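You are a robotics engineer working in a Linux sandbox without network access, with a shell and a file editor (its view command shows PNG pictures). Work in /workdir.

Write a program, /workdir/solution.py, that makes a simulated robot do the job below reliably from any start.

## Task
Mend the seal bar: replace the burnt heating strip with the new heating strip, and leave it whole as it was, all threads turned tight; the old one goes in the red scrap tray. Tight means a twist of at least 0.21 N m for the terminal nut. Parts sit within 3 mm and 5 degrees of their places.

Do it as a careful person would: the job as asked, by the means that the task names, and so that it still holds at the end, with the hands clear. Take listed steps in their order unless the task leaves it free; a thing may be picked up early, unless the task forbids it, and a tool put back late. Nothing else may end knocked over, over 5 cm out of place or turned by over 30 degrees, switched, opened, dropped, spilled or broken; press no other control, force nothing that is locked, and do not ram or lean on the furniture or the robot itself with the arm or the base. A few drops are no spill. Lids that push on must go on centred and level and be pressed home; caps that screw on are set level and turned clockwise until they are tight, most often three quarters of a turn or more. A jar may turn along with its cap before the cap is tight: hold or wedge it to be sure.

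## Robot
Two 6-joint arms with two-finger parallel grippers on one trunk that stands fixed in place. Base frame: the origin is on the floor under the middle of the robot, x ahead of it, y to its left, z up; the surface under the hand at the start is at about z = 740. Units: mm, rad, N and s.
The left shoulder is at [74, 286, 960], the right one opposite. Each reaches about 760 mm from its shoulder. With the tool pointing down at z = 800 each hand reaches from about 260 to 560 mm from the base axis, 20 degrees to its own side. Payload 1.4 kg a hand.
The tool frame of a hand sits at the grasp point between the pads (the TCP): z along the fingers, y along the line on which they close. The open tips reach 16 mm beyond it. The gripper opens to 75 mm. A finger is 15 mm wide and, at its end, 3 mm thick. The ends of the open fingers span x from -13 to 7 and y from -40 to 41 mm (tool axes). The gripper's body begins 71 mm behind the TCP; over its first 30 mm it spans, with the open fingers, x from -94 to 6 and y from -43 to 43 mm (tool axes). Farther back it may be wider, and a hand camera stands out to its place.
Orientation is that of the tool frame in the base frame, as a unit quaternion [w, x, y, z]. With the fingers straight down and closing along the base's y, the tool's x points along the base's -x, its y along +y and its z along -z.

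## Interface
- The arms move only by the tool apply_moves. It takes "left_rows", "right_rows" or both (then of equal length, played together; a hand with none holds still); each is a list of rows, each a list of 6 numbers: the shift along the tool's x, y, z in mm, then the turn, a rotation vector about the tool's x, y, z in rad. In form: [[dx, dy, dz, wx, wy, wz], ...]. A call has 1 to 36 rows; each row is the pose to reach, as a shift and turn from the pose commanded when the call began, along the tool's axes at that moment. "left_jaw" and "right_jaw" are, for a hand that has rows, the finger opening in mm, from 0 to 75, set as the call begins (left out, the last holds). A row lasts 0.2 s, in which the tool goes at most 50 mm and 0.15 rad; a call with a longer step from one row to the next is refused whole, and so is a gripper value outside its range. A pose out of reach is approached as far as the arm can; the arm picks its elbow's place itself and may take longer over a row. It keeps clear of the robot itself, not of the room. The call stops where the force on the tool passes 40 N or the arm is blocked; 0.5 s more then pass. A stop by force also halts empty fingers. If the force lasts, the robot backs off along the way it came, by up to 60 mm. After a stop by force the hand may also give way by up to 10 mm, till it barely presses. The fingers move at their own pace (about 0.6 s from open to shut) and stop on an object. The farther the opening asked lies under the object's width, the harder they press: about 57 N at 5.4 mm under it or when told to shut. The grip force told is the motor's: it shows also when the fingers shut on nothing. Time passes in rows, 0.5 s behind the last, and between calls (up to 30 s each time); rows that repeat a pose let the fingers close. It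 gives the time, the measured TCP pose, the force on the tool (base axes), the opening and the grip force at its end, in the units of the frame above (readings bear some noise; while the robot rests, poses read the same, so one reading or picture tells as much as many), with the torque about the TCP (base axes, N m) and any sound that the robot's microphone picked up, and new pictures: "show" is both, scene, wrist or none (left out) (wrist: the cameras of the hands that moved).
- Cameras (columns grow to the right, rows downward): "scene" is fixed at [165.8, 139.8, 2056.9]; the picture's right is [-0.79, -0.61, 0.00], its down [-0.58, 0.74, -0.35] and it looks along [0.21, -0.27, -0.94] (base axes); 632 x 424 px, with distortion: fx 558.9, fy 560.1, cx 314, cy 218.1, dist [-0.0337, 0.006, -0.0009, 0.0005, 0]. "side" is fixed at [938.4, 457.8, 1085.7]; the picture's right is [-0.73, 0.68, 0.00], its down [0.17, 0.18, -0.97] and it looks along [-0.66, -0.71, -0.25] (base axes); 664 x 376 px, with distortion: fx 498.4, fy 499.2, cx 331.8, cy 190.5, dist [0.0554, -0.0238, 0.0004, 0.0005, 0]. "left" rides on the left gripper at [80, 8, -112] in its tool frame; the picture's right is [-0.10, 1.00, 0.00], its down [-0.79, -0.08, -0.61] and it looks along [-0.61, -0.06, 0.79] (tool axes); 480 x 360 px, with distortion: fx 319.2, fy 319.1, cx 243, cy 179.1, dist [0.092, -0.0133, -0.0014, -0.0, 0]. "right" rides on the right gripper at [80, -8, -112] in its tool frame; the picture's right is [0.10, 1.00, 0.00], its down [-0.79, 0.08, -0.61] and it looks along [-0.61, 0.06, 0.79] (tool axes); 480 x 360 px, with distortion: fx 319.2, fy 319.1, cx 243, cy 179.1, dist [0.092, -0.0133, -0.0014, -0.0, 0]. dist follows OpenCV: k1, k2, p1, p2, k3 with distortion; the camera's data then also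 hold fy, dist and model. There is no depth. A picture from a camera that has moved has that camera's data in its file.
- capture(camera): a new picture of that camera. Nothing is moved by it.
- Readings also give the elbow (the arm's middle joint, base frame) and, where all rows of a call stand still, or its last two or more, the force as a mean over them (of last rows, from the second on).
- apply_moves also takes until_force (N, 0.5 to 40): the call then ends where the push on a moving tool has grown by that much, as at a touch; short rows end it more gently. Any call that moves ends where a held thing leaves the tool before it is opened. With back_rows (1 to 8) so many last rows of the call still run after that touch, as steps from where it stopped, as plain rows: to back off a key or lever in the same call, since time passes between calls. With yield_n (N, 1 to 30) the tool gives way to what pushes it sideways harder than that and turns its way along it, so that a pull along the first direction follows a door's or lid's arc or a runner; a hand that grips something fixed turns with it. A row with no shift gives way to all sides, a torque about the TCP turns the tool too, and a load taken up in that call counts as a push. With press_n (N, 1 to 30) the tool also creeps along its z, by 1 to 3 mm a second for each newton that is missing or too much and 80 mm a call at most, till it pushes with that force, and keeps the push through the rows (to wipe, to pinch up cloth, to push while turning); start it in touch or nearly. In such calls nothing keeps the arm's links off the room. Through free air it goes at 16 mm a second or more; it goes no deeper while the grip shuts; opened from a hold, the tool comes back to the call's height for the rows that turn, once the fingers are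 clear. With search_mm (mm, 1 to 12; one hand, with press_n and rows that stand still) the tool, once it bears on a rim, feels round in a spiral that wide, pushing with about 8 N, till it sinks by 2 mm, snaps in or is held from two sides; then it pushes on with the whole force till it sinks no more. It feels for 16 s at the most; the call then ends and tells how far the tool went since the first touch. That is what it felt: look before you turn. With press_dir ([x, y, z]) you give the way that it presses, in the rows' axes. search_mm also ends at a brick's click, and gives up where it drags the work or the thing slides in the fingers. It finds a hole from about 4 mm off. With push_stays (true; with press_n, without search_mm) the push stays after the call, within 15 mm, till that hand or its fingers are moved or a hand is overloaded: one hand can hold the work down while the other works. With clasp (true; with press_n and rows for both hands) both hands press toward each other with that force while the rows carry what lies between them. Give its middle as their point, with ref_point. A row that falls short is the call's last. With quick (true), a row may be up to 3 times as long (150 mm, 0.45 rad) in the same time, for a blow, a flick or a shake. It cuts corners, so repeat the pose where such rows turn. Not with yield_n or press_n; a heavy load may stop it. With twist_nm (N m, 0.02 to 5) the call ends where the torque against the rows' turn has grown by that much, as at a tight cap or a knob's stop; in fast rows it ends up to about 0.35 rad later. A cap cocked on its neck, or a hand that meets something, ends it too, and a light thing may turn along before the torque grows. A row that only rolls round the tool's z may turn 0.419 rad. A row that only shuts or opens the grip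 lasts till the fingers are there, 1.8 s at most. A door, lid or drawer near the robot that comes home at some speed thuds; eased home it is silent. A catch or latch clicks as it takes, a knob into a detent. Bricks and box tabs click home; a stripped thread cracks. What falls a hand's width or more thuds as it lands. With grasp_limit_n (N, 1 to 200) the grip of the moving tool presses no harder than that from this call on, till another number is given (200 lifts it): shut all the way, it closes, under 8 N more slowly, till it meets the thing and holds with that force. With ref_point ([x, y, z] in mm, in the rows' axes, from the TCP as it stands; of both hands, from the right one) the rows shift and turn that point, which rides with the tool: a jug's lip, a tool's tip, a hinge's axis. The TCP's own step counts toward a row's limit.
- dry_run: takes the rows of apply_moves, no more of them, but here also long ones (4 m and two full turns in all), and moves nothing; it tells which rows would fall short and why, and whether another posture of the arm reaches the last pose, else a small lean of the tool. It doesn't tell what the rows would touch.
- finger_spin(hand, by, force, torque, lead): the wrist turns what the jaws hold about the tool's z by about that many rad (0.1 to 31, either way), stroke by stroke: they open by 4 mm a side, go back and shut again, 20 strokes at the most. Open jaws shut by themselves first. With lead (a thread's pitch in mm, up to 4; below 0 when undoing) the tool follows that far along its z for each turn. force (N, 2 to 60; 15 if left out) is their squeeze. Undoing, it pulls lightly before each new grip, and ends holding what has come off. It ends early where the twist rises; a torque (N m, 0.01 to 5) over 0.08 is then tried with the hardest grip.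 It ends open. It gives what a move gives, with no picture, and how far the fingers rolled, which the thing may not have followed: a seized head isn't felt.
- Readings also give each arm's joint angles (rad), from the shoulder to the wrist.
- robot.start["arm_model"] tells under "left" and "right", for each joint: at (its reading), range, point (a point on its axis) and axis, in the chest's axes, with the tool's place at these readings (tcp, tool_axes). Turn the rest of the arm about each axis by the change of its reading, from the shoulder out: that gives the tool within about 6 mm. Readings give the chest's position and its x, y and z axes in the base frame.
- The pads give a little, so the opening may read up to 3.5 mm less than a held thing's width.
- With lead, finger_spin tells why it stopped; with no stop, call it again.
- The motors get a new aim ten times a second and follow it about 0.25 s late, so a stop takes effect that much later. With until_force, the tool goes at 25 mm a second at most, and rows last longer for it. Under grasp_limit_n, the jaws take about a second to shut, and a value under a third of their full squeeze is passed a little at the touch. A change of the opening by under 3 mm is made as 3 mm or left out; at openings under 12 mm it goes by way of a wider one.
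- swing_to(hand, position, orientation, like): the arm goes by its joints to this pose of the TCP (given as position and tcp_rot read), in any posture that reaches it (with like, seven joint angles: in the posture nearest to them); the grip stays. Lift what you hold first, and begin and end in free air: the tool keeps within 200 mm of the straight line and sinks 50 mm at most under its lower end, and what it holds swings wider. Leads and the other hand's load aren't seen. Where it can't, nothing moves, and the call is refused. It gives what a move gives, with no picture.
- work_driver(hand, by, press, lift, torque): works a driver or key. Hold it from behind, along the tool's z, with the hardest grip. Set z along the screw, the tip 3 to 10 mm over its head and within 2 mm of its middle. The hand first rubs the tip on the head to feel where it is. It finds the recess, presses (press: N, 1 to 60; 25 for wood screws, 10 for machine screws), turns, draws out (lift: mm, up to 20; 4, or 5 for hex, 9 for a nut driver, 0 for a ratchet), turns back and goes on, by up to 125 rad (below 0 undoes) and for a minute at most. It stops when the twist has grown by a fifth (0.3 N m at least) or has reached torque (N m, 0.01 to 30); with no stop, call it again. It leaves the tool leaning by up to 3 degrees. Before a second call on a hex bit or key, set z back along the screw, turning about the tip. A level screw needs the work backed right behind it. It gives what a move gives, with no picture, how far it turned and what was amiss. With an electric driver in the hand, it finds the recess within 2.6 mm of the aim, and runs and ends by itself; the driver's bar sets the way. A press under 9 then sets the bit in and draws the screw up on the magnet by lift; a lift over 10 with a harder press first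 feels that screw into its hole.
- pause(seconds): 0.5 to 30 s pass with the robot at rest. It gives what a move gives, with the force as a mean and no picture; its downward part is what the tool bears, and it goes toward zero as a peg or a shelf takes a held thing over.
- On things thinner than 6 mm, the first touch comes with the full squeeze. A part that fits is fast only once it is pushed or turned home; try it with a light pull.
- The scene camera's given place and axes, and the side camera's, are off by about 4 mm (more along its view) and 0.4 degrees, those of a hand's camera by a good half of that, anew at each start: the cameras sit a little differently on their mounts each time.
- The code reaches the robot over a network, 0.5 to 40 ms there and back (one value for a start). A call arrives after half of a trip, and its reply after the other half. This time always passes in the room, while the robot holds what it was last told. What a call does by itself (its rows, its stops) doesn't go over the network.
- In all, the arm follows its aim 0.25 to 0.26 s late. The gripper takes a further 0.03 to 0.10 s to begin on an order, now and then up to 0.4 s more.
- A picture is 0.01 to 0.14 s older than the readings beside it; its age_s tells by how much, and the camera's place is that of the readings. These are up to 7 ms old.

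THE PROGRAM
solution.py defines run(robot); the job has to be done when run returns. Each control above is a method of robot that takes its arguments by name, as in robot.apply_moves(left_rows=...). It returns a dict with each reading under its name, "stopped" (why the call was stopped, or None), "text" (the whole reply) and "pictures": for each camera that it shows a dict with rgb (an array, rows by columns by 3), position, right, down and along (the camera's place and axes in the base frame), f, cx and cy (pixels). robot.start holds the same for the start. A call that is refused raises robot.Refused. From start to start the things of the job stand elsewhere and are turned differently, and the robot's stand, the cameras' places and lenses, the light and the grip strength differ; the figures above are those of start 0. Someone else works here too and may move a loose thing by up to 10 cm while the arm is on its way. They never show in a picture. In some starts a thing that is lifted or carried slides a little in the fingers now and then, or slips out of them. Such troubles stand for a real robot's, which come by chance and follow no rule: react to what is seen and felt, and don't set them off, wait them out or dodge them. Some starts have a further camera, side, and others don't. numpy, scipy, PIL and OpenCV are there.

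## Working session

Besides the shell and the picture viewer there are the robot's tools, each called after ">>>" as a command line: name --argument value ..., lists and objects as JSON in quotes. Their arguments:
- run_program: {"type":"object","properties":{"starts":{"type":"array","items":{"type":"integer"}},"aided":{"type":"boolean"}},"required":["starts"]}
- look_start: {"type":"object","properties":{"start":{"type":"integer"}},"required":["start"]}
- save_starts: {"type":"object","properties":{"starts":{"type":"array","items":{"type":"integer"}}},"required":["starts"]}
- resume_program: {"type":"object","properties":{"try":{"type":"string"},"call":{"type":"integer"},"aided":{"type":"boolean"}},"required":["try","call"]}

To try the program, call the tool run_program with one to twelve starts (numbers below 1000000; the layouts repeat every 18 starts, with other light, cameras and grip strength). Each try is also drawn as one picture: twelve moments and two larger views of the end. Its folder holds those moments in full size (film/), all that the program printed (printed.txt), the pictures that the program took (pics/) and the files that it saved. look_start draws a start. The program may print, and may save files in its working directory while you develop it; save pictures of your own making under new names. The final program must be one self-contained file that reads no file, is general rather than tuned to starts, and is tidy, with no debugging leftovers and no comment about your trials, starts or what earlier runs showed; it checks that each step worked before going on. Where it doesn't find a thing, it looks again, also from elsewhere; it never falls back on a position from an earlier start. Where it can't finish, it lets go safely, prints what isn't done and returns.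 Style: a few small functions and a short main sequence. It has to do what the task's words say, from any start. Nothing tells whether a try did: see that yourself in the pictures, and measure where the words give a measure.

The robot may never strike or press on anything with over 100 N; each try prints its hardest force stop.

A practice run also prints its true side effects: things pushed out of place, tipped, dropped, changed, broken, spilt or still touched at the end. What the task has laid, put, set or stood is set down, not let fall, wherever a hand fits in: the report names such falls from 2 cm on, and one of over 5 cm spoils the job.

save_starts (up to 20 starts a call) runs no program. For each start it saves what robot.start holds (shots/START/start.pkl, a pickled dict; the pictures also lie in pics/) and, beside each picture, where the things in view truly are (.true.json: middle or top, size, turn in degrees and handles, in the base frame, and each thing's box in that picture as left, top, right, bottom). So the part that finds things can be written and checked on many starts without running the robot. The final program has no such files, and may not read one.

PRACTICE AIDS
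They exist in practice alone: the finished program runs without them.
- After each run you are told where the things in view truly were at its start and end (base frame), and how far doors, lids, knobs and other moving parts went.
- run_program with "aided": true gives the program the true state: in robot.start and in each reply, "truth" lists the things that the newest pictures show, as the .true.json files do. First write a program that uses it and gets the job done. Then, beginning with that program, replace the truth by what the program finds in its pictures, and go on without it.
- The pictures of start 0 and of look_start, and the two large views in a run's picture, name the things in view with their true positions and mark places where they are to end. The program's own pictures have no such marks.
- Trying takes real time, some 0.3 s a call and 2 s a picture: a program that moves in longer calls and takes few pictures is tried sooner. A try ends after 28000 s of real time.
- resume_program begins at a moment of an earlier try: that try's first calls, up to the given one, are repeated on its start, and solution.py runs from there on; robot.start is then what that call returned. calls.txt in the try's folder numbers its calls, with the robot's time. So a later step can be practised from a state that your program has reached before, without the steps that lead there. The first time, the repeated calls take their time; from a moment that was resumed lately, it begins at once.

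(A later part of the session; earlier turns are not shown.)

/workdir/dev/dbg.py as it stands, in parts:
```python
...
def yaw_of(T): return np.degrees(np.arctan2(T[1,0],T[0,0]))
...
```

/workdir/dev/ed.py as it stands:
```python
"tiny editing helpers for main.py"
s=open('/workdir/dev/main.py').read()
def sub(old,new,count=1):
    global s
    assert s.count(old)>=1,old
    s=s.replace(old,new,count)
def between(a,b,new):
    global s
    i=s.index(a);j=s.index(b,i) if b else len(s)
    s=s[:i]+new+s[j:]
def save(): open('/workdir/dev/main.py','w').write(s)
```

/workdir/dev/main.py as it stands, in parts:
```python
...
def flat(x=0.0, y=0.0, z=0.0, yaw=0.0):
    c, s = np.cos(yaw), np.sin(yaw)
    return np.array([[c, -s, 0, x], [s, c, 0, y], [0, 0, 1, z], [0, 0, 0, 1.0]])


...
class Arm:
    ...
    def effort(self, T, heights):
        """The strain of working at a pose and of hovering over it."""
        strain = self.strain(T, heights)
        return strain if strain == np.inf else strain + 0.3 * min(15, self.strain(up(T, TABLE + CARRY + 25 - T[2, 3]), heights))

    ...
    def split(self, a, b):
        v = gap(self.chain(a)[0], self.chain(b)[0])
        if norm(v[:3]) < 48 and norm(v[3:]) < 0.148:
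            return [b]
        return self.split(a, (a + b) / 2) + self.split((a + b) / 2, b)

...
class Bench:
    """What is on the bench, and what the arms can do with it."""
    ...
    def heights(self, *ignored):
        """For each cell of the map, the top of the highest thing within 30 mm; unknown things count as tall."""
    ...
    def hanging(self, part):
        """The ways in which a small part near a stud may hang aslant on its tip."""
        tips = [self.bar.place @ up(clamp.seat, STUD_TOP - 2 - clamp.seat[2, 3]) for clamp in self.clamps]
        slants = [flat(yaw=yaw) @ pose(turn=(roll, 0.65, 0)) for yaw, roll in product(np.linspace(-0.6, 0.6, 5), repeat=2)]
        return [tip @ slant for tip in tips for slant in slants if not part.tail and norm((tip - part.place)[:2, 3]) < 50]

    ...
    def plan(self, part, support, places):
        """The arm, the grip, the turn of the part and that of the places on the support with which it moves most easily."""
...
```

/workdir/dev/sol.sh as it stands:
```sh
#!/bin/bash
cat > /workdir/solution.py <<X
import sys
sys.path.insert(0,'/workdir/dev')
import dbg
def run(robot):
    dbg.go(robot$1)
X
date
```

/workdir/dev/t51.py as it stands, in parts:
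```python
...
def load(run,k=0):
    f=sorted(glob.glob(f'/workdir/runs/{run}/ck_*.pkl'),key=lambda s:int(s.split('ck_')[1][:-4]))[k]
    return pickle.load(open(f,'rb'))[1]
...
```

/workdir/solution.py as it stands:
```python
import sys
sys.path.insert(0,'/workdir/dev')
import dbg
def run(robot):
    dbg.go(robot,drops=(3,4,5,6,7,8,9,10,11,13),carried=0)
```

```bash
cd /workdir/dev; cat t51.py; echo ------; cat t59.py; echo -----; cat dbg.py; ls ../runs | tail -30
```

```text
import sys,pickle,time,glob
sys.path.insert(0,'/workdir/dev')
import dbg,main
from dbg import *
import importlib.util
np.set_printoptions(precision=2)
def load(run,k=0):
    f=sorted(glob.glob(f'/workdir/runs/{run}/ck_*.pkl'),key=lambda s:int(s.split('ck_')[1][:-4]))[k]
    return pickle.load(open(f,'rb'))[1]
if __name__=='__main__':
    dbg.OUT=sys.stdout
    B=load('040_start114')
    H=B.heights();nut=B.nuts[0]
    for off in (0,10,16,22,28,34):
        for A in B.arms:
            A.errors=Errors()
            q=np.array([.45,1.3,.6,.85,1.5,0])*[1 if A.side=='right' else -1,1,1,1,1,1]
            A.errors.learn(A.state(q),np.r_[-off*.9,-off*.44,0,0,0,0],np.eye(6)*1e-6)
        t=time.time()
        A,g=B.sweep(nut,1);print(off,A.side,len(g),np.degrees(np.arccos(-g[0][2,2])),np.array([A.effort(pose(nut.place[:3,3])@x,H) for x in g]),time.time()-t)
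        nut.place=pose(nut.place[:3,3])
------
from t51 import *
dbg.OUT=sys.stdout;dbg.R=type('X',(),dict(n=0))
for run in ('042_start0','042_start12'):
    B=load(run,-1)
    for p in B.parts: p.undone=0
    part=[c for c in B.clamps if c not in B.mounted][0];print(run,lie(part.place))
    def transfer(part,support,places):
        t=time.time();A,g,turn,k=B.plan(part,support,places);print(len(places));part.place=support.place@places[k]
    B.transfer=transfer
    for yaw in (0,1.5,3,4.5):
        P=part.place;part.place=P@flat(yaw=yaw);t=time.time()
        try: B.refit(part)
        except Mishap: pass
        print('time %.1f'%(time.time()-t));part.place=P
-----
"dev wrapper: logging, overlays, checkpoints"
import sys,time,pickle,traceback
sys.path.insert(0,'/workdir/dev')
import main
from main import *
np.set_printoptions(suppress=True,precision=1,linewidth=220)
deg=np.radians
def overlay(view, movers, others=(), k=2, gain=0.7):
    o = Outline(view, list(movers), list(others))
    im = cv2.resize((255 * (view.rgb[..., ::-1] / 255) ** gain).astype(np.uint8), None, fx=k, fy=k, interpolation=cv2.INTER_CUBIC)
    if len(o.P):
        off, found = o.measure(2.5)
        for p, d, f in zip(view.pixels(o.xy), off, found):
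            cv2.circle(im, tuple(np.round(((p + .5) * k - .5) * 8).astype(int)), 8, (255, 0, 0) if f > .4 and abs(d) < 1 else (0, 0, 255), -1, cv2.LINE_AA, 3)
    return im
def six(v): return '(%.1f %.1f %.1f|%.1f %.1f %.1f)'%(*v[:3],*np.degrees(v[3:]))
def yaw_of(T): return np.degrees(np.arctan2(T[1,0],T[0,0]))
class Logged:
    def __init__(s, robot):
        s.robot, s.start, s.Refused, s.log, s.n = robot, robot.start, robot.Refused, [dict(call='start', r=robot.start,n=0)], 0
    def __getattr__(s, name):
        if name.startswith('__'): raise AttributeError(name)
        def f(**kw):
            r = getattr(s.robot, name)(**kw); s.n += 1
            s.log.append(dict(call=name, kw=kw, r=r, n=s.n))
            odd=[k for k in r if ' ' in k and not k.startswith(('left_','right_','chest','stops so far')) and 'joints allow' not in k]
            if r.get('stopped') or odd: say('  !!',s.n,(r.get('stopped') or '').split(';')[0],[(k,r[k]) for k in odd if not k.startswith('stopped')][:4])
            return r
        return f
    def __reduce__(s): return (type(None), ())
    def truths(s,*names):
        r=[l['r'] for l in s.log if 'truth' in l['r'] and l['r'].get('pictures')]
        return [(t['name'][:9],t.get('centre'),t.get('yaw'),t.get('tilt')) for t in r[-1]['truth'] if 'centre' in t and any(n in t['name'] for n in names)] if r else ''
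OUT=None;R=None;last={};FITS=[]
SOLIDS={'jig':'JIG','seal bar':'BAR','scrap tray':'TRAY','strip rest':'REST','new strip':'NEW_STRIP','burnt strip':'OLD_STRIP','cover':'COVER','end clamp':'CLAMP','terminal nut':'NUT','palm':'PALM'}
def slim(p): return (p.name+('' if p.name!='finger' else '+' if p.solids[0].corners[:,1].max()>1 else '-'),p.place.copy())
def fat(name,place): return Part(name,main.FINGERS[1 if name[-1]=='+' else -1] if name.startswith('finger') else getattr(main,SOLIDS[name]),place)
def records(run):
    log={l['n']:l['r'] for l in pickle.load(open(f'/workdir/runs/{run}/log.pkl','rb'))}
    for f in pickle.load(open(f'/workdir/runs/{run}/fits.pkl','rb')):
        r=log[f['n']];f=dict(f)
        if not r.get('pictures'): continue
        f['view']=View(list(r['pictures'].values())[0],f['place']);f['truth']=r.get('truth');f['camera']=list(r['pictures'])[0]
        f['movers']=[fat(*p) for p in f['movers']];f['others']=[fat(*p) for p in f['others']];yield f
def say(*a):
    print(*a,file=OUT,flush=True)
def patch(cls,name):
    def deco(f):
        old=getattr(cls,name)
        setattr(cls,name,lambda *a,**k:f(old,*a,**k))
    return deco
@patch(main,'fit')
def _(old,view,movers,*a,**k):
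    r=old(view,movers,*a,**k);last.setdefault('fits',[]).append((movers[0].name,r[1]))
    FITS.append(dict(n=R.n if R else 0,place=view.place.copy(),movers=[slim(p) for p in movers],others=[slim(p) for p in a[0]],args=a[1:],kw=k,result=r));return r
@patch(main,'search')
def _(old,view,movers,*a):
    rs=list(old(view,movers,*a));say('  search',movers[0].name,' | '.join('%.2f %s %.1f'%(w,(m@movers[0].place)[:3,3],yaw_of(m@movers[0].place)) for w,m in rs));return rs
@patch(main,'likely_places')
def _(old,view,movers,odds,backdrop=None):
    rs=list(old(view,movers,odds,backdrop))
    if backdrop: say('  changes',R.n,movers[0].name,' | '.join('%.2f %s %.0f'%(w,P[:2,3],yaw_of(P)) for w,P in rs))
    return rs
@patch(Arm,'orient')
def _(old,A,*a):
    T=A.where();n=len(last.setdefault('fits',[]));r=old(A,*a)
    if any(f[1] for f in last['fits'][n:]): last['line']+=' | jig '+'/'.join('%.2f'%f[1] for f in last['fits'][n:])+(' arm'+six(gap(A.where(),T)) if r else ' unclear')
    return r
@patch(Arm,'sight')
def _(old,A,movers,others,doubt,*a):
    T=A.where();m=old(A,movers,others,doubt,*a);sh=last['fits'][-1][1];P=movers[0].place
    if sh: last['line']+=' | %s %.2f'%(movers[0].name[:9],sh)+('' if m is None else ' %.1f %.1f %.1f %.1f°'%(*gap(m@P,P)[:3],np.degrees(gap(m@P,P)[5]))+(' pitch %.1f'%np.degrees((m@P)[2,0]) if abs((m@P)[2,0])>1e-3 else ''))
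    return m
@patch(Arm,'sight_load')
def _(old,A,others):
    F=flat(z=12);H=A.gripped;n=len(last['fits']);alone=last.get('line') is None
    if alone: last['line']=''
    try: old(A,others)
    finally:
        last['line']+=' | load '+'/'.join('%.2f'%f[1] for f in last['fits'][n:])+six(gap(inv(F)@A.hold@inv(H)@F,np.eye(4)))
        if alone: say('  held',R.n,last['line']);last['line']=None;cv2.imwrite(f'ov_{R.n:03d}.jpg',overlay(A.view,[A.load],A.hand()))
@patch(Bench,'check_far_end')
def _(old,B,part):
    try: return old(B,part)
    finally:
        fs=[f for f in FITS[-2:] if f['movers'][0][0]==part.name]
        say('  far end',' | '.join('%.2f %s'%(f['result'][1],carry(inv(part.place)@f['result'][0]@part.place,(part.tail,0,0))-(part.tail,0,0)) for f in fs))
@patch(Arm,'picture')
def _(old,A):
    m=A.mount;old(A);last['view']=v=A.view
    if not A.errors.errors: say('  fingers %.2f'%last['fits'][-1][1],six(gap(A.mount,m)))
    return v
@patch(Bench,'look')
def _(old,B,A,*t,**k):
    last['line']=''
    try: return old(B,A,*t,**k)
    finally:
        if A.load:
            P=inv(B.bar.place)@A.load.place;e={'new strip':-158,'cover':-144}.get(A.load.name,0)
            if abs(P[1,3])<10: last['line']+=' at %s'%carry(P,(e,0,0))+(' far %s'%carry(P,(-e,0,0)) if e else '')
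        say('  look',R.n,last['line']+'');last['line']=None;cv2.imwrite(f'ov_{R.n:03d}.jpg',overlay(last['view'],B.parts,A.hand()))
@patch(Arm,'move')
def _(old,A,*g,**k):
    try: return old(A,*g,**k)
    finally:
        r=R.log[-1]['r']
        if VERBOSE and k.get('pace')!=4 and (k.get('pace',35)<8 or len(g)>2 or not g or VERBOSE>1) and A.side+'_opening' in r:
            say('    move',R.n,A.side[0],six(gap(A.where(),g[-1])) if g else '','F',np.array(r[A.side+'_ft_force']),'M %.2f jaw %.1f'%(A.twist,A.opening))
@patch(Bench,'plan')
def _(old,B,part,support,places):
    t=time.time();A,grip,turn,k=r=old(B,part,support,places);P=support.place@places[k]
    say('  plan %.1fs'%(time.time()-t),A.side,'lean %.0f'%np.degrees(np.arccos(-grip[2,2])),'grip',grip[:3,3],'to',P[:3,3],'%.0f'%yaw_of(P));return r
@patch(Bench,'face')
def _(old,B,nut,way):
    A,g=r=old(B,nut,way);say('  face',A.side,'lean %.0f'%np.degrees(np.arccos(-g[0][2,2])),len(g));return r
VERBOSE=1
def _mishap(self,*a):
    Exception.__init__(self,*a);say('  MISHAP',R.n,*a,'<'.join(f.name for f in traceback.extract_stack()[-2:-9:-1] if f.filename.endswith('main.py')))
Mishap.__init__=_mishap
@patch(Bench,'offset')
def _(old,B,part,seat):
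    P=inv(B.bar.place@seat)@part.place;say('    at',old(B,part,seat),carry(P,(part.tail,0,0)) if part.tail else '');return old(B,part,seat)
def lie(P): return '%s yaw %.0f z-axis %s'%(P[:3,3],yaw_of(P),np.round(P[:3,2]*100).astype(int))
@patch(Bench,'likeliest')
def _(old,B,A,part,*a):
    n0=len(FITS);r=old(B,A,part,*a);best={}
    for f in FITS[n0:]:
        z=f['movers'][0][1][2,:3];k='U' if z[2]>.9 else 'D' if z[2]<-.9 else 'L' if z[1]>.9 else 'R' if z[1]<-.9 else 'E' if abs(z[0])>.9 else 'T';best[k]=max(best.get(k,0),f['result'][1])
    del FITS[n0:];last['ways']=last.get('ways','')+' {'+' '.join('%s%.0f'%(k,v*100) for k,v in best.items())+'}';return r
@patch(Bench,'pin')
def _(old,B,A,part,*a):
    ways=last.pop('ways','')
    if last.get('line') is not None: return old(B,A,part,*a)
    last['line']=''
    try: return old(B,A,part,*a)
    finally:
        say('  pin',R.n,last['line'],lie(part.place),'astray'*int(part.astray),ways,R.truths(part.name[:3] if part.tail>150 else part.name[-4:]));last['line']=None
        cv2.imwrite(f'ov_{R.n:03d}.jpg',overlay(A.view,B.parts,A.hand()))
@patch(Bench,'take')
def _(old,B,A,part,grip):
    if part.fallen() and not part.tail:
        G=part.refuge[0].place@part.refuge[1];say('  tumble',A.side,'lean %.0f -> %.0f'%tuple(np.degrees(np.arcsin((P@grip)[2,0]*-1)) for P in (part.place,G)),'to',lie(G))
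    return old(B,A,part,grip)
def go(robot,resume=None,until=None,extra=None,back=0,drops=(),carried=0.25):
    global OUT,R,DICE
    DICE=np.random.default_rng(int(robot.start['pictures']['scene']['rgb'].sum())+len(drops))
    OUT=open('dbg.txt','w');R=robot=Logged(robot);first=0
    try:
        if resume:
            R.n=resume[1];first,B=pickle.load(open('/workdir/runs/%s/ck_%d.pkl'%resume,'rb'));B.robot=R;first-=back
            for A in B.arms:
                A.robot=R
                if 'tucked' in A.__dict__: A.aside=0 if A.__dict__.pop('tucked') else None
            F=Bench(type('X',(),dict(start=pickle.load(open('/workdir/shots/0/start.pkl','rb')))))
            def allparts(b): return [b.jig,b.bar,b.tray,b.rest,b.new,b.old,b.cover,*b.clamps,*b.nuts]
            for p,f in zip(allparts(B),allparts(F)): p.__dict__.update({k:v for k,v in f.__dict__.items() if k!='place' and (k not in ('lay','refuge','lost','astray','undone') or k not in p.__dict__)})
            for o,f in [(B,F),*zip(B.arms,F.arms)]: o.__dict__.update({k:v for k,v in f.__dict__.items() if k not in o.__dict__})
        else: B=Bench(R)
        steps=steps_of(B)
        for k in range(first,until or len(steps)):
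            name,step,*parts=steps[k];say('STEP',k,name,'n=%d t=%.0f'%(R.n,R.log[-1]['r'].get('t',0)))
            last['drop']=k in drops and ('carry' if DICE.random()<carried else 'rise')
            B.persist(step,*parts)
            say('  truth',R.truths('heating','cover','end clamp','terminal'))
            for A in B.arms: A.view=None
            B.at_first[0].slopes={}
            pickle.dump((k+1,B),open(f'ck_{R.n}.pkl','wb'))
        if extra: extra(B)
        else: B.withdraw()
        say('DONE')
    except Exception as e:
        say(traceback.format_exc());print('FAILED',repr(e))
    finally:
        pickle.dump(R.log,open('log.pkl','wb'));pickle.dump(FITS,open('fits.pkl','wb'))
TRACE=0
def trace(A,what):
    if TRACE:
        r=R.capture(camera=A.side);cv2.imwrite(f'tr_{R.n:03d}.jpg',r['pictures'][A.side]['rgb'][...,::-1])
        say('    trace',R.n,what,'tip z %.1f'%carry(A.where(),(0,0,14.7))[2],R.truths('end clamp','terminal'))
@patch(Bench,'stroke')
def _(old,B,A,*a,**k):
    r=old(B,A,*a,**k);trace(A,'stroke');return r
@patch(Bench,'swing_back')
def _(old,B,A,*a,**k):
    r=old(B,A,*a,**k);trace(A,'back');return r
@patch(Bench,'creep')
def _(old,B,A,*a,**k):
    r=old(B,A,*a,**k)
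    if r: trace(A,'crept')
    return r

def touch(B):
    "how deep are the fingertips truly"
    nut=B.nuts[0]
    for A in B.arms:
        for lean in deg([0,30]):
            H=B.heights()
            c=[(A.strain(T,H)+min(abs(norm(s[:2,3]-e[:2])-80)+abs(gap(s,flat(yaw=np.arctan2(*(e-s[:3,3])[1::-1])))[5])*60 for e in carry(B.bar.place,[(-140,0,0),(140,0,0)]))/20,T) for s in B.spots(nut) if norm(s[:2,3]-B.bar.place[:2,3])<260 for T in [s@pinch((0,0,0),0,lean)]]
            cost,T=min(c,key=lambda x:x[0])
            if cost>4: continue
            B.use(A,T[:3,3]);A.goto(up(T,110),jaw=30);B.look(A);A.goto(up(T,25));B.look(A)
            zs=[]
            for z in (8,6,4,2,0,-2,-4,-6):
                A.move(up(T,z),pace=2);zs.append(carry(A.where(),(-1.2+6.1*lean,0,14.7))[2]-TABLE)
            B.look(A)
            say('TOUCH',A.side,'lean %.0f'%np.degrees(lean),np.array(zs),'seen',np.array([min(p.corners()[:,2]) for p in A.hand()[:2]])-TABLE,'F',R.log[-2]['r'][A.side+'_ft_force'])
            A.rise()
    B.withdraw()

def drop(A):
    last['drop']=None;P=A.load.place
    for jaw in (A.opening+3.5,0): A.read(R.apply_moves(**{A.side+'_rows':[[0]*6],A.side+'_jaw':float(jaw)}))
    R.pause(seconds=2);R.capture(camera='scene')
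    say('  DROP',A.load.name,'at',P[:3,3],'->',R.truths(A.load.name[:3] if A.load.tail>150 else A.load.name[-4:]));raise Mishap('dropped')
@patch(Arm,'rise')
def _(old,A,**k):
    if A.load and last.get('drop')=='rise':
        A.move(up(A.where(),DICE.uniform(28,50)),pace=7);drop(A)
    return old(A,**k)
@patch(Arm,'goto')
def _(old,A,*g,**k):
    if A.load and last.get('drop')=='carry':
        path=A.track(g,20);A.send(A.led(path[:int(DICE.uniform(0,1)*len(path))+1]));drop(A)
    return old(A,*g,**k)
039_start103
039_start113
039_start114
040_start114
041_start0
041_start1
041_start10
041_start114
041_start12
041_start2
041_start3
041_start5
042_start0
042_start1
042_start10
042_start12
042_start13
042_start2
042_start3
042_start5
043_start108
043_start112
043_start116
043_start117
043_start120
043_start123
043_start131
043_start132
c1
replay
```

```bash
cd /workdir/dev; cat > t63.py <<'E'
from t51 import *
import os
dbg.OUT=open('/dev/null','w');dbg.R=type('X',(),dict(n=0))
seen=set()
for d in sorted(glob.glob('/workdir/runs/0[34][0-9]_start*'),reverse=True):
    run=os.path.basename(d);s=int(run.split('start')[1])%18
    if s in seen: continue
    for f in glob.glob(d+'/ck_*.pkl'):
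        try: k,B=pickle.load(open(f,'rb'))
        except Exception as e: continue
        if B.cover in B.mounted and B.old in B.mounted and not any(c in B.mounted for c in B.clamps): break
    else: continue
    try:
        F=Bench(type('X',(),dict(start=pickle.load(open('/workdir/shots/0/start.pkl','rb')))))
        def allparts(b): return [b.jig,b.bar,b.tray,b.rest,b.new,b.old,b.cover,*b.clamps,*b.nuts]
        for p,f in zip(allparts(B),allparts(F)): p.__dict__.update({k:v for k,v in f.__dict__.items() if k!='place' and (k not in ('lay','refuge','lost','astray','undone') or k not in p.__dict__)})
        for o,f in [(B,F),*zip(B.arms,F.arms)]: o.__dict__.update({k:v for k,v in f.__dict__.items() if k not in o.__dict__})
        part=B.cover;H=B.heights(part)
        side=-np.sign((inv(B.rest.place)@B.new.place)[1,3])
        out=[]
        for spots in (B.spots(part),[B.rest.place@flat(0,25*side,14)@t for t in part.turns]):
            try:
                A,g,turn,k=B.plan(part,B.jig,[inv(B.jig.place)@s for s in spots]);T=spots[k]
                out.append('%d %s lean %.0f take %.1f put %.1f way %.1f %s %.0f'%(len(spots),A.side,np.degrees(np.arccos(-g[2,2])),A.effort(part.place@turn@g,H),A.effort(T@g,H),norm((T-part.place)[:2,3])/1000+144*abs(T[:3,0]@part.place[:3,1])/35,T[:2,3].round(),yaw_of(T)))
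            except Mishap: out.append('%d none'%len(spots))
        print(s,run,' || '.join(out));seen.add(s)
    except Exception as e: print(run,repr(e))
E
timeout 550 python3 t63.py
```

```text
6 043_start132 86 right lean 22 take 0.1 put 0.3 way 0.3 [ 510. -430.] 45 || 2 right lean 22 take 0.1 put 0.2 way 0.4 [ 571. -275.] 48
15 043_start123 98 right lean 22 take 0.1 put 0.5 way 0.3 [ 450. -520.] 45 || 2 right lean 22 take 0.1 put 6.1 way 0.8 [ 633. -274.] 53
9 043_start117 26 right lean 30 take 0.0 put 0.5 way 4.2 [ 330. -580.] -23 || 2 right lean 12 take 0.4 put 4.5 way 0.2 [ 543. -287.] 45
8 043_start116 106 right lean 0 take 0.0 put 0.5 way 2.0 [ 330. -490.] -113 || 2 right lean 38 take 0.0 put 0.1 way 0.2 [ 502. -207.] 46
4 043_start112 114 right lean 22 take 1.5 put 0.4 way 3.2 [ 360. -490.] -90 || 2 right lean 0 take 0.0 put 0.1 way 0.2 [ 481. -220.] 46
0 043_start108 74 right lean 12 take 0.1 put 9.9 way 3.2 [ 240. -400.] -90 || 2 right lean 12 take 0.1 put 4.5 way 0.3 [ 570. -273.] 48
5 042_start5 8 left lean 12 take 0.4 put 0.1 way 4.5 [480. 470.] 0 || 2 right lean 12 take 0.1 put 0.5 way 0.2 [475. 102.] 88
3 042_start3 52 none || 2 right lean 0 take 0.2 put 3.8 way 0.4 [ 449. -311.] 41
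2 042_start2 68 right lean 0 take 0.0 put 1.7 way 3.3 [ 240. -490.] -90 || 2 right lean 12 take 0.3 put 4.5 way 0.2 [ 475. -233.] 44
13 042_start13 108 right lean 12 take 0.0 put 0.3 way 3.3 [ 270. -490.] -90 || 2 right lean 22 take 0.1 put 0.1 way 0.3 [ 532. -226.] 42
12 042_start12 176 right lean 30 take 0.4 put 0.1 way 3.3 [ 660. -370.] -45 || 2 none
10 042_start10 108 right lean 12 take 0.3 put 0.7 way 0.3 [ 540. -250.] 90 || 2 left lean 22 take 0.2 put 0.4 way 0.2 [530.  56.] -90
1 042_start1 40 right lean 30 take 0.0 put 0.2 way 4.2 [ 330. -460.] -67 || 2 right lean 0 take 0.0 put 3.7 way 0.6 [ 494. -217.] 51
```

```bash
cd /workdir/dev; python3 - <<'E'
from ed import *
sub("STUD_TOP - 2 - clamp.seat[2, 3]","STUD_TOP - 6 - clamp.seat[2, 3]")
save()
E
cp main.py main_044.py; ./sol.sh; cat ../solution.py; df -h /workdir | tail -1
```

```text
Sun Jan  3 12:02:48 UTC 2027
import sys
sys.path.insert(0,'/workdir/dev')
import dbg
def run(robot):
    dbg.go(robot)
/dev/vda        252G   15G   67G  18% /
```

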